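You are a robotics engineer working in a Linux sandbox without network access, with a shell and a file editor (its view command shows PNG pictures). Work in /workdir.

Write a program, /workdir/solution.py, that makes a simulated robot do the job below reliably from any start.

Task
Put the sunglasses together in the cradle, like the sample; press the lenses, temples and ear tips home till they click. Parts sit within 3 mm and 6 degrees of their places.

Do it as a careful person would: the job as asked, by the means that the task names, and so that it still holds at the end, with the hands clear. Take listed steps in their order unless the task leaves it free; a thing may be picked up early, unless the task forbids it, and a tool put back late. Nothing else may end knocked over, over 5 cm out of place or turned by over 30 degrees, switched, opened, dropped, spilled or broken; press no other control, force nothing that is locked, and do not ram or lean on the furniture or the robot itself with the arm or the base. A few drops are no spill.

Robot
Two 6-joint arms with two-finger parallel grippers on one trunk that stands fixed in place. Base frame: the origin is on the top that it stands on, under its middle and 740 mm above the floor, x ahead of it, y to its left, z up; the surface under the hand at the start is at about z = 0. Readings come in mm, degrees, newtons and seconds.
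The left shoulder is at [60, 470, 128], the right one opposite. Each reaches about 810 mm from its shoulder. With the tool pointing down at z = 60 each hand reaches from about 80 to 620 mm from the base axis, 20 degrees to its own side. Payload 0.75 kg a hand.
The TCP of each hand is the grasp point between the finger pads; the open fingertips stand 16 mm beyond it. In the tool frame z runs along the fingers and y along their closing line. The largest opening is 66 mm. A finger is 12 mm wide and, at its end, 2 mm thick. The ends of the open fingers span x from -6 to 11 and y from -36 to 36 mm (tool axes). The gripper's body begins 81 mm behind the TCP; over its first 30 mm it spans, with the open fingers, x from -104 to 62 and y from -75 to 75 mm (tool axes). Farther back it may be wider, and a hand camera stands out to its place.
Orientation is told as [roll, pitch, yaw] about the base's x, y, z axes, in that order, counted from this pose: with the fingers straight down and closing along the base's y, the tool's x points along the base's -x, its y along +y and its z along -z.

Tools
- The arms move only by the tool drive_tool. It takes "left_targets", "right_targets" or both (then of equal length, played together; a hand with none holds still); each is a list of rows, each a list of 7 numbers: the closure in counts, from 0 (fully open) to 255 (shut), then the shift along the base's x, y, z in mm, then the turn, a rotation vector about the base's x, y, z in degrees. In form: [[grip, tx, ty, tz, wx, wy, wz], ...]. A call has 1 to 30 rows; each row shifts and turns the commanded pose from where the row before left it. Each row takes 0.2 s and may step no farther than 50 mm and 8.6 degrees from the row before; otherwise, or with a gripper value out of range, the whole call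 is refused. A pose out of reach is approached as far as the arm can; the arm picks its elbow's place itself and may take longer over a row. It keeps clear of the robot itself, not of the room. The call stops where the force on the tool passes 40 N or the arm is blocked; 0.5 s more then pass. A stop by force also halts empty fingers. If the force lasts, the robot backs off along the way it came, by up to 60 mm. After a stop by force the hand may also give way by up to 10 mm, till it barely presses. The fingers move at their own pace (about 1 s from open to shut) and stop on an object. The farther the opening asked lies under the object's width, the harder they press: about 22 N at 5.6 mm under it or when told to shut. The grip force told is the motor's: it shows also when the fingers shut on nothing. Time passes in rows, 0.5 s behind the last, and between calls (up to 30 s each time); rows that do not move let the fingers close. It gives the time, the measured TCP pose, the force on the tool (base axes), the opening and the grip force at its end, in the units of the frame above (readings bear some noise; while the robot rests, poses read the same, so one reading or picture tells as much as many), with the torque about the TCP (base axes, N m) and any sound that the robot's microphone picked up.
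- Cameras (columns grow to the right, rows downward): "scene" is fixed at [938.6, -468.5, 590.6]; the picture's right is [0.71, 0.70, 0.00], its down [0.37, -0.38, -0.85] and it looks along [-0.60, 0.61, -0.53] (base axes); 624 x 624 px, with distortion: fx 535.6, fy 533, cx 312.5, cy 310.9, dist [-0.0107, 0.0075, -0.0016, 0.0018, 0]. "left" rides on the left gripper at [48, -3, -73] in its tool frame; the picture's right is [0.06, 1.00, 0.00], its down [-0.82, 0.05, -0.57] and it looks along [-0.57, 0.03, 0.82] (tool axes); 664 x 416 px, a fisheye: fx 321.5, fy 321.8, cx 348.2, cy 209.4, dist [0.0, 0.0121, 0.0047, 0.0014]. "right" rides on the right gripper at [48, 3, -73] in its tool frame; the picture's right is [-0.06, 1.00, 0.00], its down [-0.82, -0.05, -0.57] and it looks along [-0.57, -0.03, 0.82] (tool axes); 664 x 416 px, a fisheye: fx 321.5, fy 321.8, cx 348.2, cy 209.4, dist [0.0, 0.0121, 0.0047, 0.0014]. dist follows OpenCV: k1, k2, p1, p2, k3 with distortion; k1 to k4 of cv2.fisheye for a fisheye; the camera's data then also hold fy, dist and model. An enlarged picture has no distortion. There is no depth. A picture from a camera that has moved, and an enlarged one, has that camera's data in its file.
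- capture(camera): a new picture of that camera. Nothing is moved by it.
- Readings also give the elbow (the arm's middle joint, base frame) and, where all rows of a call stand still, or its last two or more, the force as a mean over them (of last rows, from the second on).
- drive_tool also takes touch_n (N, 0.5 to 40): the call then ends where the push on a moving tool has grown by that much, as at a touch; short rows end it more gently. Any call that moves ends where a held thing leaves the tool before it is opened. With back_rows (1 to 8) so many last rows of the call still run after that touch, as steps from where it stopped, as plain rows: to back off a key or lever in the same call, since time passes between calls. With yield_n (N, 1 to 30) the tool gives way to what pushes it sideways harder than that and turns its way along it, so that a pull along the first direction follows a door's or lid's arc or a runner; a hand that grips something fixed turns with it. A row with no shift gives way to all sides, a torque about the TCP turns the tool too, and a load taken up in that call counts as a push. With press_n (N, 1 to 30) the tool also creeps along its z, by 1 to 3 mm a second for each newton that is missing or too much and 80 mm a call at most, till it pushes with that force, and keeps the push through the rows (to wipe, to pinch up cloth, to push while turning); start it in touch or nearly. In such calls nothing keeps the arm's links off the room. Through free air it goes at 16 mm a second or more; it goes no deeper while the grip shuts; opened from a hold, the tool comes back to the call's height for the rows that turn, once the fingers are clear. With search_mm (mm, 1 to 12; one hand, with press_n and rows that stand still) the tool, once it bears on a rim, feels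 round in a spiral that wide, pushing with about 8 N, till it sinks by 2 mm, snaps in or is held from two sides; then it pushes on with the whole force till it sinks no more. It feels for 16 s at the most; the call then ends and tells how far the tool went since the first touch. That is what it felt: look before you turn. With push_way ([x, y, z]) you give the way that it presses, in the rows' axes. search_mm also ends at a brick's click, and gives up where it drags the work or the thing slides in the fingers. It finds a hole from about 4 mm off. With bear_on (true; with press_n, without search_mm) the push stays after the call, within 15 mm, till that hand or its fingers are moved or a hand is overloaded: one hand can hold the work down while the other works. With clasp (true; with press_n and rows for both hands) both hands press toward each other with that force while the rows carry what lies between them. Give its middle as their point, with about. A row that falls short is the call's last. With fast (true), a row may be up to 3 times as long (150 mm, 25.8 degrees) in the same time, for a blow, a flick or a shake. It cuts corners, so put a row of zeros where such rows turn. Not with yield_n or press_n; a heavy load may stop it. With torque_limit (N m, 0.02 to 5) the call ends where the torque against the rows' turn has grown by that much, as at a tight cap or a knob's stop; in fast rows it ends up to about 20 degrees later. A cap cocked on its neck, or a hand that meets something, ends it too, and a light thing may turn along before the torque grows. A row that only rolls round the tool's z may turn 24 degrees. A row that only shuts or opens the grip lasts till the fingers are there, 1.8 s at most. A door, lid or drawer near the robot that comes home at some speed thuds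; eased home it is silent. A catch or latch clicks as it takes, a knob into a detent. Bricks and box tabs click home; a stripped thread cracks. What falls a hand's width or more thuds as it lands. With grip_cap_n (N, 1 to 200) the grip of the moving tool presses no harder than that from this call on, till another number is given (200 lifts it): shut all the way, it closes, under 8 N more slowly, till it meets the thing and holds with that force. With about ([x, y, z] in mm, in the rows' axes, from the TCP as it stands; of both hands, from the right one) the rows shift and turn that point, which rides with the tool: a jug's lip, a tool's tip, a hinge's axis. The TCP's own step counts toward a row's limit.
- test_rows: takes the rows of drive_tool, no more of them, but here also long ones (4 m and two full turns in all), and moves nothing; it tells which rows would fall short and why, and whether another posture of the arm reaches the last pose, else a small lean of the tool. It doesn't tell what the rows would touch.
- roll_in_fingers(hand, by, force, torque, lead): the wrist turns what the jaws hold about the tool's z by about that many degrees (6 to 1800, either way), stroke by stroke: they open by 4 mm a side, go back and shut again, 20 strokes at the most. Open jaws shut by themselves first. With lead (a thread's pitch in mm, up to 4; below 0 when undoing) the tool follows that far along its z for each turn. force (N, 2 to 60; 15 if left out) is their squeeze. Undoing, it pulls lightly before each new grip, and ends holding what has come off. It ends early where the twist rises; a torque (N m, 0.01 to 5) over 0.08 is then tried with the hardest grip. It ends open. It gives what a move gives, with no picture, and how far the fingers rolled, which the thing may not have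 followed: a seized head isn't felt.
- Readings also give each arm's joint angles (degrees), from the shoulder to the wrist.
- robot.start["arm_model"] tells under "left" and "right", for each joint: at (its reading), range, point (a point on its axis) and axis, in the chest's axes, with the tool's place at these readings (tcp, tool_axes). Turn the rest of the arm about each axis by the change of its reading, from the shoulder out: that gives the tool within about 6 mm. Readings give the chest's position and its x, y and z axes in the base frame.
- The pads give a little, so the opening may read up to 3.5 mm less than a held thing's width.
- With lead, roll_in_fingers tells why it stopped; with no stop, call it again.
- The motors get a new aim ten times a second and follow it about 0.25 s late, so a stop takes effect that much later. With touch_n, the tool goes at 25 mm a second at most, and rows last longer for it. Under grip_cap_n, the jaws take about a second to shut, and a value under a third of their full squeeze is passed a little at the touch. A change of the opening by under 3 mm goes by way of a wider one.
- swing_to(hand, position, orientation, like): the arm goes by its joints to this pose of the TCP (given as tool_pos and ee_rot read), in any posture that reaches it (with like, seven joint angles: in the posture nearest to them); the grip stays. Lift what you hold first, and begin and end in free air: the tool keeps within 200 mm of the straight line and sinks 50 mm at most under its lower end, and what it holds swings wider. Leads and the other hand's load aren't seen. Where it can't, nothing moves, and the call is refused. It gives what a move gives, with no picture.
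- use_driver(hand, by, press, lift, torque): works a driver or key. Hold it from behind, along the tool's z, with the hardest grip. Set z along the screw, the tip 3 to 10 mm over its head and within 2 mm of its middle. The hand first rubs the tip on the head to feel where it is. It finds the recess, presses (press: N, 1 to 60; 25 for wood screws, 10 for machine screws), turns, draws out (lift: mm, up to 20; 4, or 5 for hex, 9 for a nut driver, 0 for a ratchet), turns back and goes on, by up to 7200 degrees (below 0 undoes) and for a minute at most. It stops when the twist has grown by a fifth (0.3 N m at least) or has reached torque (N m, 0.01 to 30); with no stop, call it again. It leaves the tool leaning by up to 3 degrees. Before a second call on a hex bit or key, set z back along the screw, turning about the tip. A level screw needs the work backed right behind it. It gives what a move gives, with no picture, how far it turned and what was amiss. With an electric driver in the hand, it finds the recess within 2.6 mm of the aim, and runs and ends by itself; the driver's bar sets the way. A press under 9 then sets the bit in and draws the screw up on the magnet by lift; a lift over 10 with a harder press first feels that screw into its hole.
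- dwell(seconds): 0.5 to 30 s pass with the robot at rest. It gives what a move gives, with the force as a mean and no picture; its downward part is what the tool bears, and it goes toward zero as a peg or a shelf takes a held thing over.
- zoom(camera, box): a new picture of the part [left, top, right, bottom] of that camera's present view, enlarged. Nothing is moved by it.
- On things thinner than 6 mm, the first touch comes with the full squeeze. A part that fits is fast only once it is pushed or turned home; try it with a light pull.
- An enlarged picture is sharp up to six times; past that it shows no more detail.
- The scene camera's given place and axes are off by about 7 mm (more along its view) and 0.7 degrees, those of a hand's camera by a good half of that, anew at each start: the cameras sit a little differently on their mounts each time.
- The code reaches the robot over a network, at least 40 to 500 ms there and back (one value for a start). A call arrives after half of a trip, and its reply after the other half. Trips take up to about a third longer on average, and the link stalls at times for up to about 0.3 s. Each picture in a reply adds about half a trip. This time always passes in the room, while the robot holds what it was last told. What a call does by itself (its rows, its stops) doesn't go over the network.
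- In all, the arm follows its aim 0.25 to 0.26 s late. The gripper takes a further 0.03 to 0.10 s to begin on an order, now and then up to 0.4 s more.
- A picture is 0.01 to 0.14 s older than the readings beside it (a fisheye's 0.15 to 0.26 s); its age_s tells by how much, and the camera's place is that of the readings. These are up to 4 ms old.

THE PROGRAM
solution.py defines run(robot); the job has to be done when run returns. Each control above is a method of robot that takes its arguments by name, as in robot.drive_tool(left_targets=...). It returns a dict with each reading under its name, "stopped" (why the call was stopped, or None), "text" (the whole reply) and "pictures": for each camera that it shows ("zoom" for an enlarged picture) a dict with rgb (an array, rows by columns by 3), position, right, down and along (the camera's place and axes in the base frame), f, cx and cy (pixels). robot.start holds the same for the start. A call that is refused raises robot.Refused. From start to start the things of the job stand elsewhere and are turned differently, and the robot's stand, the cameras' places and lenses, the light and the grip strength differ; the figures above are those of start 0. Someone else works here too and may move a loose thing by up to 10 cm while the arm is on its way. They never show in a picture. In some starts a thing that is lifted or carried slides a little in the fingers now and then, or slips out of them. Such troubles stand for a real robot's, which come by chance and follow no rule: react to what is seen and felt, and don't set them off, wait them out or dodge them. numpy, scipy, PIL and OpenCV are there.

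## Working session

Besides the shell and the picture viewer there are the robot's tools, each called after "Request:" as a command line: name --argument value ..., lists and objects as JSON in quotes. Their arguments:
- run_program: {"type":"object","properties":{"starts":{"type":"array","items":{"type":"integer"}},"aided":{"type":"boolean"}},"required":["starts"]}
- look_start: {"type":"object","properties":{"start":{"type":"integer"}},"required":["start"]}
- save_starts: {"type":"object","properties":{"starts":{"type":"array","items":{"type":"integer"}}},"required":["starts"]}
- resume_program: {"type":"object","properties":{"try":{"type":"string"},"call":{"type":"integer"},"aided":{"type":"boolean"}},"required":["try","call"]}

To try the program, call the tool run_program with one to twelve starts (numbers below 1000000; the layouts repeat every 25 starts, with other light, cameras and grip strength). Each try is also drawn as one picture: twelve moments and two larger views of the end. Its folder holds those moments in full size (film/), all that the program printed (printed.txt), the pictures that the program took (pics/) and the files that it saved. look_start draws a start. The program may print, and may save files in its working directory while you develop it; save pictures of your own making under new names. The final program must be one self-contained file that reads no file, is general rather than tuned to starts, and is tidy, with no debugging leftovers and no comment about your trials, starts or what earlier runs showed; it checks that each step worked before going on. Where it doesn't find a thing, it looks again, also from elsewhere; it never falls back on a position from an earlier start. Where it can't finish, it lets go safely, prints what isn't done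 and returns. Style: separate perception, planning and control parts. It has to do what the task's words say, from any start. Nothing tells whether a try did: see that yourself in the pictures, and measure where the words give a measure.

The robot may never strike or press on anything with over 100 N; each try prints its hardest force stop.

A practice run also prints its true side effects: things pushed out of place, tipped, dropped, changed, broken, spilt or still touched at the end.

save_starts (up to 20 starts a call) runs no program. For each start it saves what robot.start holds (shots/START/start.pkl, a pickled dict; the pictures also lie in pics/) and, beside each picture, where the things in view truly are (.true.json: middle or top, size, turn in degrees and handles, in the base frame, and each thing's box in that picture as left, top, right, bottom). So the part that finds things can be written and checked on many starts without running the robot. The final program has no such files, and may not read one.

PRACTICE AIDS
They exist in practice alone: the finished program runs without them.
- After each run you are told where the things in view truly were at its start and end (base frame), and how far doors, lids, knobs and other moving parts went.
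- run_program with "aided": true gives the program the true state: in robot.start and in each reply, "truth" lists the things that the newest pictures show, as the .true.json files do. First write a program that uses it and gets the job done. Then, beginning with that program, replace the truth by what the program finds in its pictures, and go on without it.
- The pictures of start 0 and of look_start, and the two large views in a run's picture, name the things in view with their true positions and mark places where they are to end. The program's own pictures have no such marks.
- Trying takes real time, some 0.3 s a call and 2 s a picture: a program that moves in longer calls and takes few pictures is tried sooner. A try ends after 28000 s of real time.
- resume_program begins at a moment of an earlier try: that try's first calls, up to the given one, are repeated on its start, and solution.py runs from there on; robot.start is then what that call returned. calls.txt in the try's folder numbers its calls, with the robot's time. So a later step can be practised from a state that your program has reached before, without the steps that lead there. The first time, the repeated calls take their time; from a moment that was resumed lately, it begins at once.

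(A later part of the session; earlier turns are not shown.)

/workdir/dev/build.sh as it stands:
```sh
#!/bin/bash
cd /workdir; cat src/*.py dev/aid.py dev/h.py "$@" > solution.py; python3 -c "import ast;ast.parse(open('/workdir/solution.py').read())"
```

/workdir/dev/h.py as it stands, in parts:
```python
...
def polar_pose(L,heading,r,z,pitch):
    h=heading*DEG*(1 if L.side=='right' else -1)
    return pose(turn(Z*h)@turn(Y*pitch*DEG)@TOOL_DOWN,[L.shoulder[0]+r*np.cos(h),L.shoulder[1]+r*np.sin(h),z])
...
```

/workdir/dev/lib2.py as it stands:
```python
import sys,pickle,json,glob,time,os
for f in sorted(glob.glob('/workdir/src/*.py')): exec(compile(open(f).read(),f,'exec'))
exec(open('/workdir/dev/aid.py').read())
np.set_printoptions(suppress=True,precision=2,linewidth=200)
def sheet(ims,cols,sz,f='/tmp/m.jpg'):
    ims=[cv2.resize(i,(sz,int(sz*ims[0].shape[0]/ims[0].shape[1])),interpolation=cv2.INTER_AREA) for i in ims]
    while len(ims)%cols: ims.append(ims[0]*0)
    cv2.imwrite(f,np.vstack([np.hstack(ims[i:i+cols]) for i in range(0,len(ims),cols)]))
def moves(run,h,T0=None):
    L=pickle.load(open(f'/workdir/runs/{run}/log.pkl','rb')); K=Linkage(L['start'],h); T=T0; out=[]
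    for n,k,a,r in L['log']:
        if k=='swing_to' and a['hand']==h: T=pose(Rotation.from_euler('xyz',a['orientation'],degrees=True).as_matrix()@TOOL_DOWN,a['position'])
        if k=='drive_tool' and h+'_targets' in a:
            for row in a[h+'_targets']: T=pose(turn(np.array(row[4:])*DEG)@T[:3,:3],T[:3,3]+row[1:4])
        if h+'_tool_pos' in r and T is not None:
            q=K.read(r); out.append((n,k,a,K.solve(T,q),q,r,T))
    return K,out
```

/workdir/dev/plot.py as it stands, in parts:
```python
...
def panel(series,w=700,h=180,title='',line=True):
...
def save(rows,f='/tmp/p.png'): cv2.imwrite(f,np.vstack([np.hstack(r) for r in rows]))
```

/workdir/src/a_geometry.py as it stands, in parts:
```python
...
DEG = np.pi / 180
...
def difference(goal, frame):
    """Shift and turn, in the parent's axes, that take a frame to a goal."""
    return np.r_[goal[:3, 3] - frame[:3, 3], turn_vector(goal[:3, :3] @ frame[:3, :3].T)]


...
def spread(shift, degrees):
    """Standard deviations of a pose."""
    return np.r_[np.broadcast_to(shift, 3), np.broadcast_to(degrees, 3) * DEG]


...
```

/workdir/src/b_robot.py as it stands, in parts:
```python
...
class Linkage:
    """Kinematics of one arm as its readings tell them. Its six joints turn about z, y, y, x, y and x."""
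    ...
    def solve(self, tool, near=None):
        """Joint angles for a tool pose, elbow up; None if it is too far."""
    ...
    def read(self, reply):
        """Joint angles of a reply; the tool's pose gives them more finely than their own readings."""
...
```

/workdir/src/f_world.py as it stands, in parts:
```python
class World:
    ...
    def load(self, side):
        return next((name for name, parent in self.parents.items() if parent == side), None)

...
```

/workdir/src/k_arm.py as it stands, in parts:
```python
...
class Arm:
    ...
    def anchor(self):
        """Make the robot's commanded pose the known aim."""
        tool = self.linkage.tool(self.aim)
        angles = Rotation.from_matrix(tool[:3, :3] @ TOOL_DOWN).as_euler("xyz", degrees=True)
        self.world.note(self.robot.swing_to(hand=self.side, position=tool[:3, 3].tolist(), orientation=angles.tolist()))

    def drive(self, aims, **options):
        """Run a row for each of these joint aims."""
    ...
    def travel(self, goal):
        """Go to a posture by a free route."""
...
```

```bash
cd /workdir; ls runs/006_start19 runs/007_start19; python3 - <<'E'
exec(open('/workdir/dev/lib2.py').read())
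exec(open('/workdir/dev/plot.py').read())
am,log=pickle.load(open('runs/007_start19/log.pkl','rb'))
K=Linkage({'arm_model':am,'chest position':[0,0,128]},'right')
print(K.signs)
Q=np.array([K.read(r) for _,_,r in log])/DEG; A=np.array([a[-1] for _,a,_ in log])/DEG
print(A[0],Q[0])
F=np.array([r['right_ft_force']+r['right_ft_torque'] for _,_,r in log])
for i in range(1,18): print(log[i][0],Q[i]-Q[1],F[i])
save([[panel([A[:400,j]-A[2,j],Q[:400,j]-Q[2:17,j].mean()],1400,170,f'j{j}')] for j in range(6)]+[[panel([F[:400,0],F[:400,1],F[:400,2]],1400,170,'F')]])
E
```

```text
runs/006_start19:
calls.txt
film
film.png
pics
printed.txt
solution.py

runs/007_start19:
calls.txt
film
film.png
log.pkl
pics
printed.txt
solution.py
[1. 1. 1. 1. 1. 1.]
[56.65 12.52 99.55 -3.82 39.49  7.37] [55.87 13.15 99.31 -1.99 40.08  5.59]
d [0. 0. 0. 0. 0. 0.] [ 1.6   3.2   0.   -0.04  0.01 -0.02]
tiny [0. 0. 0. 0. 0. 0.] [ 1.5   3.3   0.1  -0.13  0.05 -0.01]
tiny [0. 0. 0. 0. 0. 0.] [ 1.7   2.7   0.1  -0.08  0.05  0.  ]
tiny [-0.01 -0.01  0.01 -0.    0.01 -0.  ] [ 1.7   2.8  -0.1  -0.06  0.05  0.  ]
tiny [-0.01 -0.01  0.01 -0.    0.01 -0.  ] [ 1.4   3.4  -1.2  -0.09  0.01 -0.05]
tiny [-0.01 -0.02  0.01 -0.    0.01 -0.  ] [ 1.    2.2  -1.5  -0.08  0.04  0.01]
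tiny [-0.01 -0.03  0.04 -0.   -0.04 -0.  ] [ 1.7   1.8   0.7  -0.06  0.03  0.01]
tiny [-0.01 -0.04  0.06  0.01 -0.07  0.04] [ 0.9   2.1  -0.4  -0.08  0.03 -0.01]
tiny [-0.02 -0.05  0.08  0.01 -0.07  0.03] [ 1.6   2.    0.4  -0.04  0.04  0.  ]
tiny [-0.02 -0.05  0.08  0.01 -0.07  0.03] [ 0.9   2.5   0.6  -0.04  0.02 -0.04]
tiny [-0.02 -0.06  0.07  0.01 -0.06  0.03] [ 1.7   2.5   0.1  -0.05  0.03  0.01]
tiny [-0.02 -0.06  0.07  0.01 -0.06  0.03] [ 0.5   2.   -0.3  -0.07  0.06  0.02]
tiny [-0.02 -0.06  0.07  0.01 -0.06  0.03] [ 0.6   2.3  -0.1  -0.03  0.06 -0.02]
tiny [-0.02 -0.06  0.07  0.01 -0.06  0.03] [ 1.8   1.7   0.   -0.03  0.07 -0.01]
tiny [-0.02 -0.07  0.08  0.01 -0.06  0.03] [ 1.    1.9  -0.2  -0.02  0.04 -0.01]
tiny [-0.02 -0.08  0.08  0.01 -0.05  0.03] [ 1.5   0.8   0.   -0.03  0.06 -0.04]
ramp0 [-0.01 -0.1   0.1   0.01 -0.06  0.04] [1.3  1.1  1.2  0.01 0.03 0.02]
```

View /tmp/p.png

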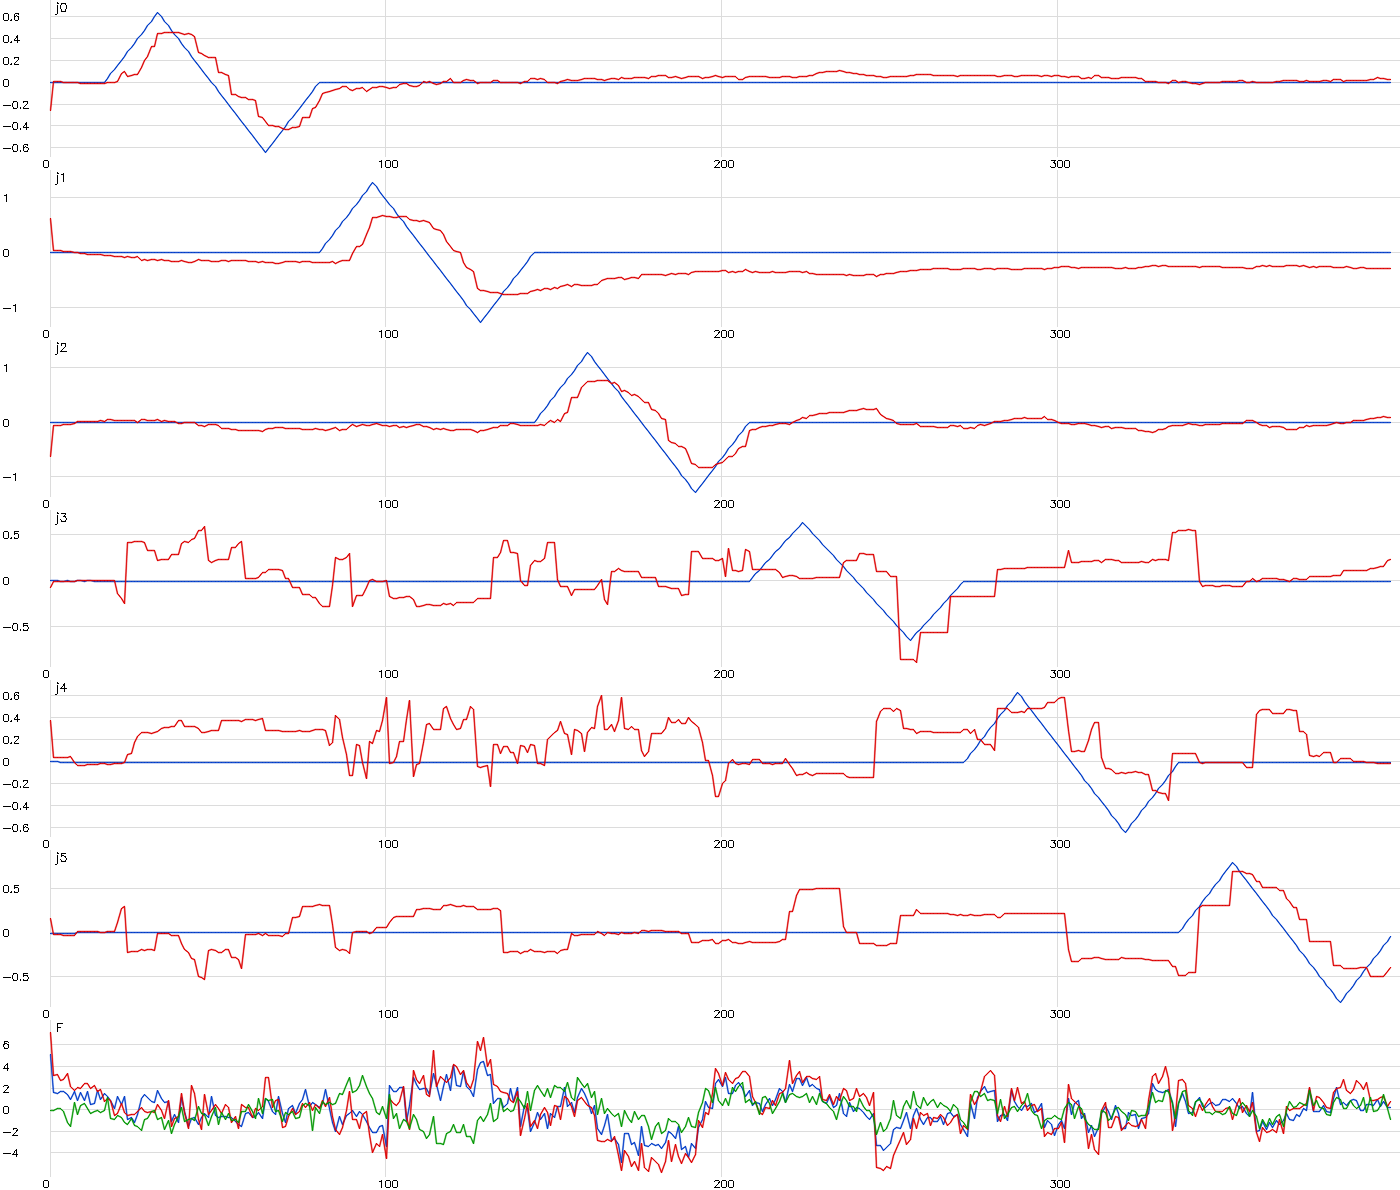

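```bash
cd /workdir; cat > dev/x2.py <<'E'
CK='/workdir/runs/009_start19/ck_20.pkl'
def main(c):
    w,e,A,r=c.world,c.eyes,c.arms,c.robot; a=A['right']
    q=w.solve('right',polar_pose(a.linkage,50,480,120,0)); a.travel(q)
    for opt in (dict(yield_n=30),dict(touch_n=40),dict(torque_limit=5)):
        a.aim=q+a.sag; a.anchor(); q0=a.joints; a0=a.aim; print('MODE',opt)
        for d in [0*q]*2+[np.eye(6)[4]*.1*DEG]*8+[np.eye(6)[3]*.1*DEG]*8+[np.eye(6)[1]*.2*DEG]*10+[np.eye(6)[2]*-.2*DEG]*8:
            x=a.drive([a.aim+d],**opt); print(x['t'],(a.aim-a0)/DEG,(a.joints-q0)/DEG,x['right_ft_force'])
E
dev/build.sh dev/x2.py
```

```text
(no output)
```

Request:
resume_program --try "009_start19" --call 20

```text
start 19: the program ran to its end; ended at 105 s after 112 calls; force stops 0; side effects: none; picture: runs/010_start19/film.png
truly, at the start (base frame, mm): frame cradle middle [277.0, -45.0, 11.0], turned -163.0 degrees; sunglasses frame middle [443.0, -30.0, 7.0], turned 112.0 degrees; left tinted lens middle [305.0, -211.0, 19.0], turned 96.0 degrees; right tinted lens middle [315.0, -299.0, 19.0], turned 96.0 degrees; left temple middle [346.0, 231.0, 62.0], turned 83.0 degrees; right temple middle [355.0, 309.0, 62.0], turned 83.0 degrees; ear tip middle [438.0, 220.0, 41.0], turned 83.0 degrees; ear tip middle [447.0, 299.0, 41.0], turned 83.0 degrees; job tray middle [395.0, 265.0, 14.0], turned 83.0 degrees; job tray middle [266.0, -260.0, 8.0], turned 96.0 degrees; mounted sample middle [117.0, 160.0, 90.0], turned 116.0 degrees
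truly, at the end (base frame, mm): frame cradle middle [277.0, -45.0, 11.0], turned -163.0 degrees; sunglasses frame middle [443.0, -30.0, 7.0], turned 112.0 degrees; left tinted lens middle [305.0, -211.0, 19.0], turned 96.0 degrees; right tinted lens middle [315.0, -299.0, 19.0], turned 96.0 degrees; left temple middle [346.0, 231.0, 62.0], turned 83.0 degrees; right temple middle [355.0, 309.0, 62.0], turned 83.0 degrees; ear tip middle [438.0, 220.0, 41.0], turned 83.0 degrees; ear tip middle [447.0, 299.0, 41.0], turned 83.0 degrees; job tray middle [266.0, -260.0, 8.0], turned 96.0 degrees; job tray middle [395.0, 265.0, 14.0], turned 83.0 degrees; mounted sample middle [117.0, 160.0, 90.0], turned 116.0 degrees
] [4.9, 6.2, 0.8]
84.2 [0.  0.  0.  0.  0.7 0. ] [-0.01 -0.28  0.4  -0.12  0.79 -0.04] [2.2, 2.9, -0.7]
85.0 [0.  0.  0.  0.  0.8 0. ] [-0.01 -0.3   0.41 -0.12  0.8  -0.04] [3.1, 3.1, -0.4]
85.7 [0.  0.  0.  0.1 0.8 0. ] [ 0.   -0.31  0.41 -0.13  0.81 -0.04] [2.5, 2.7, -1.7]
86.5 [0.  0.  0.  0.2 0.8 0. ] [ 0.   -0.32  0.41 -0.13  0.82 -0.04] [3.5, 3.6, -0.2]
87.2 [0.  0.  0.  0.3 0.8 0. ] [ 0.01 -0.34  0.41 -0.03  0.78 -0.04] [3.6, 4.9, -0.3]
88.0 [0.  0.  0.  0.4 0.8 0. ] [ 0.01 -0.34  0.41 -0.03  0.78 -0.04] [3.8, 4.3, -0.4]
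88.7 [0.  0.  0.  0.5 0.8 0. ] [ 0.01 -0.35  0.41 -0.03  0.8  -0.04] [4.7, 3.6, -0.4]
89.6 [0.  0.  0.  0.6 0.8 0. ] [ 0.01 -0.38  0.4   0.38  0.81 -0.02] [2.1, 2.6, -0.5]
90.3 [0.  0.  0.  0.7 0.8 0. ] [ 0.   -0.41  0.43  0.57  0.81 -0.04] [3.2, 4.9, -0.2]
91.1 [0.  0.  0.  0.8 0.8 0. ] [-0.   -0.44  0.47  0.57  0.79 -0.05] [3.8, 5.3, 0.2]
91.8 [0.  0.2 0.  0.8 0.8 0. ] [ 0.01 -0.45  0.56  0.57  0.54 -0.04] [4.7, 5.9, 1.4]
92.6 [0.  0.4 0.  0.8 0.8 0. ] [ 0.01 -0.48  0.61  0.57  0.52 -0.04] [2.6, 3.3, 0.3]
93.4 [0.  0.6 0.  0.8 0.8 0. ] [ 0.03 -0.46  0.59  0.48  0.5  -0.03] [0.9, -0.3, 0.5]
94.1 [0.  0.8 0.  0.8 0.8 0. ] [ 0.02 -0.45  0.58  0.48  0.69 -0.03] [-0.3, -0.1, 0.8]
94.9 [0.  1.  0.  0.8 0.8 0. ] [ 0.05 -0.38  0.57  0.69  0.79 -0.03] [-3.3, -4.8, 0.6]
95.6 [0.  1.2 0.  0.8 0.8 0. ] [ 0.04 -0.42  0.58  0.68  0.62 -0.03] [-0.7, -0.7, 1.5]
96.4 [0.  1.4 0.  0.8 0.8 0. ] [ 0.04 -0.08  0.58  0.68  0.71 -0.04] [-3.6, -2.7, -0.2]
97.1 [0.  1.6 0.  0.8 0.8 0. ] [ 0.05  0.06  0.59  0.69  0.69 -0.03] [-2.5, -1.8, 1.6]
97.9 [0.  1.8 0.  0.8 0.8 0. ] [ 0.04  0.23  0.55  0.68  0.7  -0.04] [-2.8, -3.0, 0.9]
98.6 [0.  2.  0.  0.8 0.8 0. ] [ 0.06  0.35  0.58  0.74  0.69 -0.03] [-1.7, -1.9, 2.0]
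99.4 [ 0.   2.  -0.2  0.8  0.8  0. ] [ 0.02  0.47  0.57  0.73  0.68 -0.05] [-3.2, -4.5, 0.2]
100.1 [ 0.   2.  -0.4  0.8  0.8  0. ] [ 0.04  0.63  0.55  0.73  0.9  -0.04] [-5.0, -6.0, -0.1]
100.9 [ 0.   2.  -0.6  0.8  0.8  0. ] [ 0.04  0.72  0.2   0.73  1.02 -0.04] [-6.7, -7.2, -1.4]
101.7 [ 0.   2.  -0.8  0.8  0.8  0. ] [ 0.02  0.82 -0.19  0.77  0.91 -0.05] [-3.5, -3.3, -0.7]
102.4 [ 0.   2.  -1.   0.8  0.8  0. ] [ 0.02  0.84 -0.23  0.78  0.9  -0.05] [-3.4, -3.3, -0.7]
103.2 [ 0.   2.  -1.2  0.8  0.8  0. ] [ 0.04  0.84 -0.63  0.78  1.24 -0.04] [-7.1, -8.2, -1.6]
103.9 [ 0.   2.  -1.4  0.8  0.8  0. ] [ 0.02  0.86 -0.71  0.79  0.79 -0.  ] [-1.0, -0.1, 0.3]
104.7 [ 0.   2.  -1.6  0.8  0.8  0. ] [ 0.04  0.87 -0.99  0.78  1.07 -0.04] [-7.3, -8.3, -1.3]
```

```bash
cd /workdir; cat runs/010*/printed.txt | cut -c1-260
```

```text
MODE {'yield_n': 30}
21.8 [0. 0. 0. 0. 0. 0.] [-0.   -0.01 -0.    0.    0.01  0.  ] [-1.0, -1.2, -0.4]
22.5 [0. 0. 0. 0. 0. 0.] [-0.01 -0.   -0.01 -0.    0.   -0.  ] [-1.2, -1.5, 0.1]
23.3 [0.  0.  0.  0.  0.1 0. ] [-0.    0.01 -0.06 -0.    0.03 -0.  ] [-0.4, 0.1, -1.2]
24.0 [0.  0.  0.  0.  0.2 0. ] [ 0.    0.   -0.04  0.   -0.06  0.  ] [3.8, 3.9, 0.3]
24.8 [0.  0.  0.  0.  0.3 0. ] [-0.   -0.02  0.   -0.   -0.08 -0.  ] [3.2, 3.6, 0.7]
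25.5 [0.  0.  0.  0.  0.4 0. ] [ 0.01 -0.02  0.01  0.   -0.08  0.  ] [4.2, 3.9, -0.1]
26.3 [0.  0.  0.  0.  0.5 0. ] [ 0.03 -0.03 -0.01 -0.09  0.42  0.02] [0.9, 0.1, -0.5]
27.0 [0.  0.  0.  0.  0.6 0. ] [ 0.03 -0.03 -0.01 -0.09  0.42  0.02] [0.0, -0.5, -0.9]
27.8 [0.  0.  0.  0.  0.7 0. ] [ 0.03 -0.03 -0.01 -0.09  0.42  0.02] [2.2, 2.7, 0.5]
28.6 [0.  0.  0.  0.  0.8 0. ] [ 0.04 -0.03  0.   -0.08  0.42  0.03] [1.5, 2.2, 1.0]
29.3 [0.  0.  0.  0.1 0.8 0. ] [ 0.03 -0.04  0.01 -0.09  0.43  0.02] [3.6, 2.6, -0.2]
30.1 [0.  0.  0.  0.2 0.8 0. ] [ 0.03 -0.04  0.01 -0.09  0.43  0.02] [3.4, 3.6, 0.9]
30.8 [0.  0.  0.  0.3 0.8 0. ] [ 0.04 -0.06  0.04 -0.08  0.42  0.03] [3.7, 4.4, 1.0]
31.6 [0.  0.  0.  0.4 0.8 0. ] [ 0.   -0.06  0.04  0.26  0.51  0.03] [2.4, 2.7, 0.2]
32.3 [0.  0.  0.  0.5 0.8 0. ] [-0.01 -0.06  0.07  0.31  0.51  0.02] [3.2, 3.7, 0.3]
33.1 [0.  0.  0.  0.6 0.8 0. ] [-0.   -0.07  0.09  0.31  0.52  0.02] [3.4, 4.4, 1.8]
33.8 [0.  0.  0.  0.7 0.8 0. ] [ 0.   -0.07  0.09  0.3   0.52 -0.02] [3.2, 4.2, 1.5]
34.6 [0.  0.  0.  0.8 0.8 0. ] [ 0.04 -0.04  0.1   0.62  0.7   0.02] [-1.5, -0.8, -0.1]
35.3 [0.  0.2 0.  0.8 0.8 0. ] [ 0.04 -0.04  0.1   0.62  0.6   0.02] [1.8, 1.2, 0.1]
36.1 [0.  0.4 0.  0.8 0.8 0. ] [ 0.06 -0.07  0.21  0.62  0.22  0.03] [3.6, 4.2, 1.0]
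36.8 [0.  0.6 0.  0.8 0.8 0. ] [ 0.06 -0.1   0.31  0.43  0.5   0.04] [-1.2, -2.9, 0.6]
37.6 [0.  0.8 0.  0.8 0.8 0. ] [ 0.05 -0.02  0.31  0.62  0.51  0.02] [-3.9, -2.8, 0.6]
38.4 [0.  1.  0.  0.8 0.8 0. ] [0.05 0.02 0.32 0.62 0.32 0.02] [-2.0, -1.8, 3.0]
39.1 [0.  1.2 0.  0.8 0.8 0. ] [0.06 0.39 0.25 0.63 0.5  0.03] [-2.7, -2.9, 0.3]
39.9 [0.  1.4 0.  0.8 0.8 0. ] [0.06 0.51 0.3  0.63 0.39 0.03] [-1.7, -2.4, 0.9]
40.8 [0.  1.6 0.  0.8 0.8 0. ] [0.04 0.92 0.3  0.67 0.69 0.02] [-3.6, -5.2, 0.2]
41.6 [0.  1.8 0.  0.8 0.8 0. ] [0.04 0.93 0.28 0.62 0.38 0.02] [-1.0, -1.2, 0.8]
42.3 [0.  2.  0.  0.8 0.8 0. ] [0.05 1.41 0.3  0.62 0.63 0.02] [-5.5, -5.7, -0.9]
43.1 [ 0.   2.  -0.2  0.8  0.8  0. ] [0.04 1.43 0.28 0.62 0.58 0.02] [-3.8, -5.0, -0.3]
43.8 [ 0.   2.  -0.4  0.8  0.8  0. ] [0.05 1.47 0.23 0.63 0.7  0.03] [-5.9, -7.2, -1.9]
44.6 [ 0.   2.  -0.6  0.8  0.8  0. ] [0.05 1.48 0.04 0.62 0.45 0.03] [-2.6, -3.1, -0.3]
45.3 [ 0.   2.  -0.8  0.8  0.8  0. ] [ 0.05  1.48 -0.35  0.62  0.76  0.03] [-7.0, -7.7, -2.0]
46.1 [ 0.   2.  -1.   0.8  0.8  0. ] [ 0.07  1.6  -0.72  0.63  1.    0.04] [-6.6, -7.8, -1.4]
46.9 [ 0.   2.  -1.2  0.8  0.8  0. ] [ 0.04  1.58 -0.78  0.72  0.62  0.01] [-2.8, -4.6, -0.3]
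47.6 [ 0.   2.  -1.4  0.8  0.8  0. ] [ 0.03  1.6  -0.89  0.72  0.7   0.01] [-5.8, -6.3, -2.1]
48.4 [ 0.   2.  -1.6  0.8  0.8  0. ] [ 0.05  1.58 -1.02  0.72  0.61  0.02] [-4.7, -5.2, -0.9]
MODE {'touch_n': 40}
49.9 [0. 0. 0. 0. 0. 0.] [ 0.03 -0.03  0.07 -0.09 -0.02  0.02] [6.5, 7.6, 1.6]
50.7 [0. 0. 0. 0. 0. 0.] [ 0.03 -0.07  0.12 -0.09 -0.04  0.02] [7.8, 8.8, 0.4]
51.4 [0.  0.  0.  0.  0.1 0. ] [ 0.03 -0.1   0.3  -0.09 -0.14  0.02] [7.6, 7.7, -0.1]
52.2 [0.  0.  0.  0.  0.2 0. ] [ 0.03 -0.13  0.35 -0.09 -0.17  0.02] [7.2, 8.1, 0.4]
52.9 [0.  0.  0.  0.  0.3 0. ] [ 0.04 -0.16  0.38 -0.08  0.4   0.03] [2.1, 2.4, -2.5]
53.7 [0.  0.  0.  0.  0.4 0. ] [ 0.04 -0.17  0.37 -0.08  0.41  0.03] [2.4, 2.0, -1.9]
54.4 [0.  0.  0.  0.  0.5 0. ] [ 0.04 -0.2   0.38 -0.08  0.39  0.03] [5.1, 5.7, -0.5]
55.2 [0.  0.  0.  0.  0.6 0. ] [ 0.03 -0.23  0.41 -0.09  0.38  0.02] [4.6, 5.1, -1.1]
55.9 [0.  0.  0.  0.  0.7 0. ] [ 0.04 -0.26  0.38 -0.08  0.4   0.03] [6.7, 9.2, 0.6]
56.7 [0.  0.  0.  0.  0.8 0. ] [ 0.03 -0.3   0.39 -0.09  1.08  0.02] [1.6, 1.1, -2.7]
57.5 [0.  0.  0.  0.1 0.8 0. ] [ 0.04 -0.3   0.37 -0.09  1.06  0.03] [4.5, 4.7, -0.5]
58.2 [0.  0.  0.  0.2 0.8 0. ] [ 0.04 -0.31  0.37 -0.09  1.06  0.03] [4.1, 3.5, -0.7]
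59.0 [0.  0.  0.  0.3 0.8 0. ] [ 0.04 -0.32  0.37 -0.08  1.07  0.03] [3.8, 4.0, -0.6]
59.7 [0.  0.  0.  0.4 0.8 0. ] [ 0.04 -0.36  0.41 -0.08  0.9   0.03] [4.3, 4.8, -0.7]
60.5 [0.  0.  0.  0.5 0.8 0. ] [ 0.05 -0.37  0.45  0.02  0.91  0.03] [3.9, 3.4, -0.8]
61.2 [0.  0.  0.  0.6 0.8 0. ] [ 0.05 -0.4   0.47  0.02  0.89  0.03] [3.9, 4.6, 0.1]
62.0 [0.  0.  0.  0.7 0.8 0. ] [ 0.06 -0.39  0.45  0.02  0.98  0.03] [2.3, 2.8, -1.0]
62.7 [0.  0.  0.  0.8 0.8 0. ] [ 0.04 -0.44  0.46  0.52  1.08  0.03] [-0.6, 0.5, -1.9]
63.5 [0.  0.2 0.  0.8 0.8 0. ] [ 0.05 -0.46  0.48  0.51  1.    0.04] [2.9, 2.9, 0.1]
64.2 [0.  0.4 0.  0.8 0.8 0. ] [ 0.06 -0.44  0.46  0.51  0.78  0.04] [3.4, 3.9, 0.7]
65.0 [0.  0.6 0.  0.8 0.8 0. ] [ 0.06 -0.42  0.45  0.51  0.67  0.04] [3.8, 3.7, 1.6]
65.8 [0.  0.8 0.  0.8 0.8 0. ] [ 0.07 -0.4   0.43  0.51  0.55  0.05] [3.9, 3.6, 1.6]
66.6 [0.  1.  0.  0.8 0.8 0. ] [ 0.06 -0.44  0.56  0.61  1.14  0.04] [-2.7, -3.0, -0.6]
67.6 [0.  1.2 0.  0.8 0.8 0. ] [ 0.05 -0.42  0.68  0.6   0.67  0.03] [-1.7, -1.6, 0.8]
68.3 [0.  1.4 0.  0.8 0.8 0. ] [ 0.07 -0.26  0.71  0.61  0.8   0.04] [-3.3, -2.5, 0.9]
69.1 [0.  1.6 0.  0.8 0.8 0. ] [ 0.06 -0.2   0.7   0.61  0.6   0.03] [-0.8, -1.0, 2.0]
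69.8 [0.  1.8 0.  0.8 0.8 0. ] [0.04 0.16 0.7  0.65 0.79 0.02] [-2.7, -3.0, 0.1]
70.6 [0.  2.  0.  0.8 0.8 0. ] [0.04 0.2  0.71 0.65 0.56 0.02] [-1.2, -1.6, 1.3]
71.3 [ 0.   2.  -0.2  0.8  0.8  0. ] [0.04 0.23 0.72 0.65 0.46 0.02] [-1.9, -2.5, 0.7]
72.1 [ 0.   2.  -0.4  0.8  0.8  0. ] [0.07 0.6  0.56 0.66 0.88 0.03] [-6.4, -7.7, -0.4]
72.8 [ 0.   2.  -0.6  0.8  0.8  0. ] [0.05 0.75 0.19 0.65 1.   0.03] [-6.2, -7.7, -2.3]
73.6 [ 0.   2.  -0.8  0.8  0.8  0. ] [ 0.03  0.76 -0.09  0.65  1.29  0.02] [-6.6, -7.6, -0.7]
74.4 [ 0.   2.  -1.   0.8  0.8  0. ] [ 0.06  0.8  -0.29  0.71  0.89  0.03] [-3.3, -3.0, 0.2]
75.1 [ 0.   2.  -1.2  0.8  0.8  0. ] [ 0.04  0.78 -0.63  0.7   1.2   0.02] [-6.5, -7.6, -1.8]
75.9 [ 0.   2.  -1.4  0.8  0.8  0. ] [ 0.03  0.8  -0.73  0.72  1.22  0.01] [-5.9, -5.7, -1.9]
76.6 [ 0.   2.  -1.6  0.8  0.8  0. ] [ 0.05  0.82 -0.87  0.72  0.77  0.02] [-2.7, -2.3, -0.1]
MODE {'torque_limit': 5}
78.2 [0. 0. 0. 0. 0. 0.] [ 0.01 -0.15  0.31 -0.11 -0.2  -0.04] [7.3, 7.6, 0.9]
78.9 [0. 0. 0. 0. 0. 0.] [ 0.02 -0.19  0.37 -0.11 -0.25 -0.03] [7.3, 8.5, 0.2]
79.7 [0.  0.  0.  0.  0.1 0. ] [ 0.01 -0.21  0.38 -0.11 -0.24 -0.03] [6.5, 7.4, 0.0]
80.4 [0.  0.  0.  0.  0.2 0. ] [ 0.02 -0.25  0.38 -0.11  0.49 -0.03] [-2.1, -1.6, -3.3]
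81.2 [0.  0.  0.  0.  0.3 0. ] [ 0.01 -0.26  0.36 -0.11  0.5  -0.03] [0.3, -1.2, -2.3]
81.9 [0.  0.  0.  0.  0.4 0. ] [ 0.01 -0.27  0.33 -0.11  0.4  -0.03] [4.2, 4.4, 0.1]
82.7 [0.  0.  0.  0.  0.5 0. ] [ 0.01 -0.29  0.36 -0.11  0.32 -0.03] [5.3, 6.2, 0.1]
83.5 [0.  0.  0.  0.  0.6 0. ] [ 0.01 -0.31  0.38 -0.11  0.33 -0.03] [4.9, 6.2, 0.8]
84.2 [0.  0.  0.  0.  0.7 0. ] [-0.01 -0.28  0.4  -0.12  0.79 -0.04] [2.2, 2.9, -0.7]
85.0 [0.  0.  0.  0.  0.8 0. ] [-0.01 -0.3   0.41 -0.12  0.8  -0.04] [3.1, 3.1, -0.4]
85.7 [0.  0.  0.  0.1 0.8 0. ] [ 0.   -0.31  0.41 -0.13  0.81 -0.04] [2.5, 2.7, -1.7]
86.5 [0.  0.  0.  0.2 0.8 0. ] [ 0.   -0.32  0.41 -0.13  0.82 -0.04] [3.5, 3.6, -0.2]
87.2 [0.  0.  0.  0.3 0.8 0. ] [ 0.01 -0.34  0.41 -0.03  0.78 -0.04] [3.6, 4.9, -0.3]
88.0 [0.  0.  0.  0.4 0.8 0. ] [ 0.01 -0.34  0.41 -0.03  0.78 -0.04] [3.8, 4.3, -0.4]
88.7 [0.  0.  0.  0.5 0.8 0. ] [ 0.01 -0.35  0.41 -0.03  0.8  -0.04] [4.7, 3.6, -0.4]
89.6 [0.  0.  0.  0.6 0.8 0. ] [ 0.01 -0.38  0.4   0.38  0.81 -0.02] [2.1, 2.6, -0.5]
90.3 [0.  0.  0.  0.7 0.8 0. ] [ 0.   -0.41  0.43  0.57  0.81 -0.04] [3.2, 4.9, -0.2]
91.1 [0.  0.  0.  0.8 0.8 0. ] [-0.   -0.44  0.47  0.57  0.79 -0.05] [3.8, 5.3, 0.2]
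91.8 [0.  0.2 0.  0.8 0.8 0. ] [ 0.01 -0.45  0.56  0.57  0.54 -0.04] [4.7, 5.9, 1.4]
92.6 [0.  0.4 0.  0.8 0.8 0. ] [ 0.01 -0.48  0.61  0.57  0.52 -0.04] [2.6, 3.3, 0.3]
93.4 [0.  0.6 0.  0.8 0.8 0. ] [ 0.03 -0.46  0.59  0.48  0.5  -0.03] [0.9, -0.3, 0.5]
94.1 [0.  0.8 0.  0.8 0.8 0. ] [ 0.02 -0.45  0.58  0.48  0.69 -0.03] [-0.3, -0.1, 0.8]
94.9 [0.  1.  0.  0.8 0.8 0. ] [ 0.05 -0.38  0.57  0.69  0.79 -0.03] [-3.3, -4.8, 0.6]
95.6 [0.  1.2 0.  0.8 0.8 0. ] [ 0.04 -0.42  0.58  0.68  0.62 -0.03] [-0.7, -0.7, 1.5]
96.4 [0.  1.4 0.  0.8 0.8 0. ] [ 0.04 -0.08  0.58  0.68  0.71 -0.04] [-3.6, -2.7, -0.2]
97.1 [0.  1.6 0.  0.8 0.8 0. ] [ 0.05  0.06  0.59  0.69  0.69 -0.03] [-2.5, -1.8, 1.6]
97.9 [0.  1.8 0.  0.8 0.8 0. ] [ 0.04  0.23  0.55  0.68  0.7  -0.04] [-2.8, -3.0, 0.9]
98.6 [0.  2.  0.  0.8 0.8 0. ] [ 0.06  0.35  0.58  0.74  0.69 -0.03] [-1.7, -1.9, 2.0]
99.4 [ 0.   2.  -0.2  0.8  0.8  0. ] [ 0.02  0.47  0.57  0.73  0.68 -0.05] [-3.2, -4.5, 0.2]
100.1 [ 0.   2.  -0.4  0.8  0.8  0. ] [ 0.04  0.63  0.55  0.73  0.9  -0.04] [-5.0, -6.0, -0.1]
100.9 [ 0.   2.  -0.6  0.8  0.8  0. ] [ 0.04  0.72  0.2   0.73  1.02 -0.04] [-6.7, -7.2, -1.4]
101.7 [ 0.   2.  -0.8  0.8  0.8  0. ] [ 0.02  0.82 -0.19  0.77  0.91 -0.05] [-3.5, -3.3, -0.7]
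102.4 [ 0.   2.  -1.   0.8  0.8  0. ] [ 0.02  0.84 -0.23  0.78  0.9  -0.05] [-3.4, -3.3, -0.7]
103.2 [ 0.   2.  -1.2  0.8  0.8  0. ] [ 0.04  0.84 -0.63  0.78  1.24 -0.04] [-7.1, -8.2, -1.6]
103.9 [ 0.   2.  -1.4  0.8  0.8  0. ] [ 0.02  0.86 -0.71  0.79  0.79 -0.  ] [-1.0, -0.1, 0.3]
104.7 [ 0.   2.  -1.6  0.8  0.8  0. ] [ 0.04  0.87 -0.99  0.78  1.07 -0.04] [-7.3, -8.3, -1.3]
```

```bash
cd /workdir; cat > dev/x2.py <<'E'
CK='/workdir/runs/009_start19/ck_20.pkl'
def main(c):
    w,e,A,r=c.world,c.eyes,c.arms,c.robot; a=A['right']
    q=w.solve('right',polar_pose(a.linkage,0,450,150,0)); a.travel(q)
    a.aim=q; a.anchor()
    a.drive([q+a.BANDS*3*(1-i/14)*(-1)**i*[1,1,-1,1,1,1] for i in range(15)])
    for ax,st,n in ((0,.2,8),(4,.08,8),(2,.3,8),(1,.3,14),(3,.1,10)):
        for sg in [1]*n+[-1]*(2*n)+[1]*n:
            r.drive_tool(right_targets=[[a.closure]+(np.eye(6)[ax]*st*sg).tolist()]+[[a.closure,0,0,0,0,0,0]]*(3 if ax in(0,4) else 0))
E
dev/build.sh dev/x2.py
```

```text
(no output)
```

Request:
resume_program --try "009_start19" --call 20

```text
start 19: the program ran to its end; ended at 208 s after 195 calls; force stops 0; side effects: none; picture: runs/011_start19/film.png
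truly, at the start (base frame, mm): frame cradle middle [277.0, -45.0, 11.0], turned -163.0 degrees; sunglasses frame middle [443.0, -30.0, 7.0], turned 112.0 degrees; left tinted lens middle [305.0, -211.0, 19.0], turned 96.0 degrees; right tinted lens middle [315.0, -299.0, 19.0], turned 96.0 degrees; left temple middle [346.0, 231.0, 62.0], turned 83.0 degrees; right temple middle [355.0, 309.0, 62.0], turned 83.0 degrees; ear tip middle [438.0, 220.0, 41.0], turned 83.0 degrees; ear tip middle [447.0, 299.0, 41.0], turned 83.0 degrees; job tray middle [395.0, 265.0, 14.0], turned 83.0 degrees; job tray middle [266.0, -260.0, 8.0], turned 96.0 degrees; mounted sample middle [117.0, 160.0, 90.0], turned 116.0 degrees
truly, at the end (base frame, mm): frame cradle middle [277.0, -45.0, 11.0], turned -163.0 degrees; sunglasses frame middle [443.0, -30.0, 7.0], turned 112.0 degrees; left tinted lens middle [305.0, -211.0, 19.0], turned 96.0 degrees; right tinted lens middle [315.0, -299.0, 19.0], turned 96.0 degrees; left temple middle [346.0, 231.0, 62.0], turned 83.0 degrees; right temple middle [355.0, 309.0, 62.0], turned 83.0 degrees; ear tip middle [438.0, 220.0, 41.0], turned 83.0 degrees; ear tip middle [447.0, 299.0, 41.0], turned 83.0 degrees; job tray middle [395.0, 265.0, 14.0], turned 83.0 degrees; job tray middle [266.0, -260.0, 8.0], turned 96.0 degrees; mounted sample middle [117.0, 160.0, 90.0], turned 116.0 degrees
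```

```bash
cd /workdir; cat > /tmp/a1.py <<'E'
exec(open('/workdir/dev/lib2.py').read())
exec(open('/workdir/dev/plot.py').read())
K,M=moves('011_start19','right'); M=M[1:]
A=np.array([m[3] for m in M])/DEG;Q=np.array([m[4] for m in M])/DEG
C=np.array([difference(m[6],M[0][6])/spread(1,1) for m in M])
F=np.array([m[5].get('right_mean force',m[5]['right_ft_force']) for m in M])
print(M[0][6],A[0],Q[0])
save([[panel(list(C.T),1400,150,'cmd')]]+[[panel([A[:,j]-A[0,j],Q[:,j]-Q[0,j]],1400,150,f'j{j}')] for j in range(6)]+[[panel([F[:,0],F[:,1],F[:,2]],1400,250,'F')]])
E
python3 /tmp/a1.py
```

```text
Traceback (most recent call last):
  File "/tmp/a1.py", line 3, in <module>
    K,M=moves('011_start19','right'); M=M[1:]
        ~~~~~^^^^^^^^^^^^^^^^^^^^^^^
  File "<string>", line 14, in moves
TypeError: 'NoneType' object is not subscriptable
```

View /tmp/p.png

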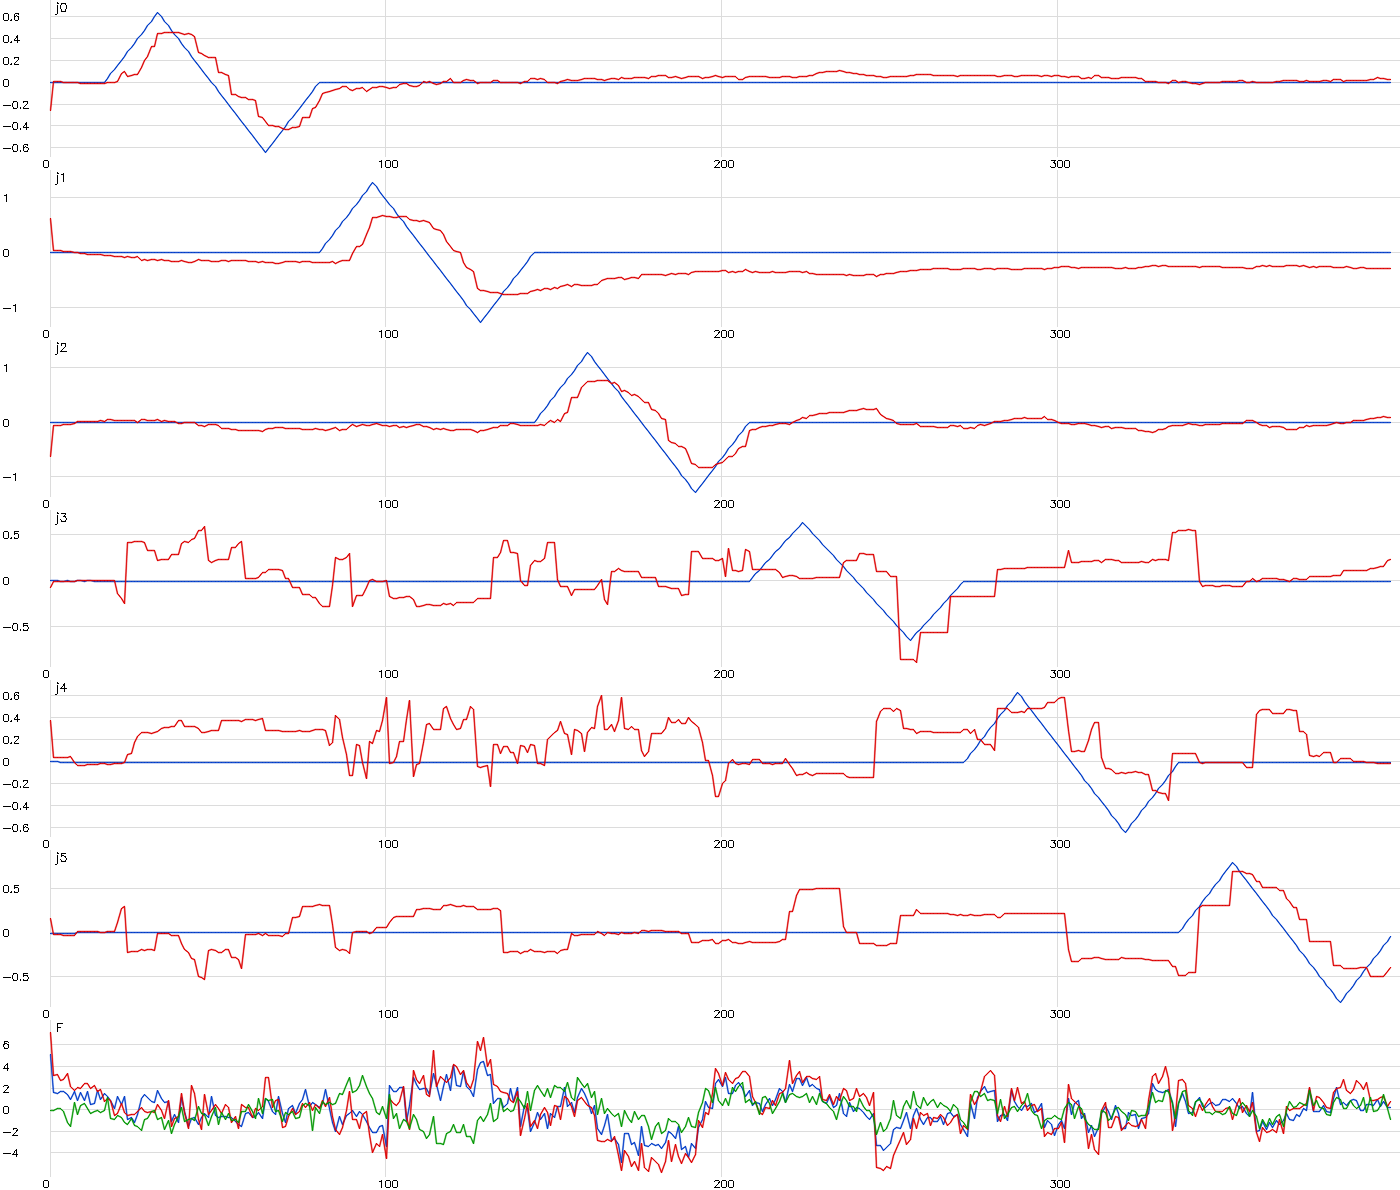

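```bash
cd /workdir; sed -i "s/if k=='drive_tool' and h+'_targets' in a:/if k=='drive_tool' and h+'_targets' in a and T is not None:/" dev/lib2.py; python3 /tmp/a1.py
```

```text
[[  -1.    0.    0.  510.]
 [  -0.    1.    0. -470.]
 [   0.   -0.   -1.  150.]
 [   0.    0.    0.    1.]] [-0.   18.81 79.44 -0.   81.75 -0.  ] [ 0.07 19.77 79.87 -0.01 82.08 -0.01]
```

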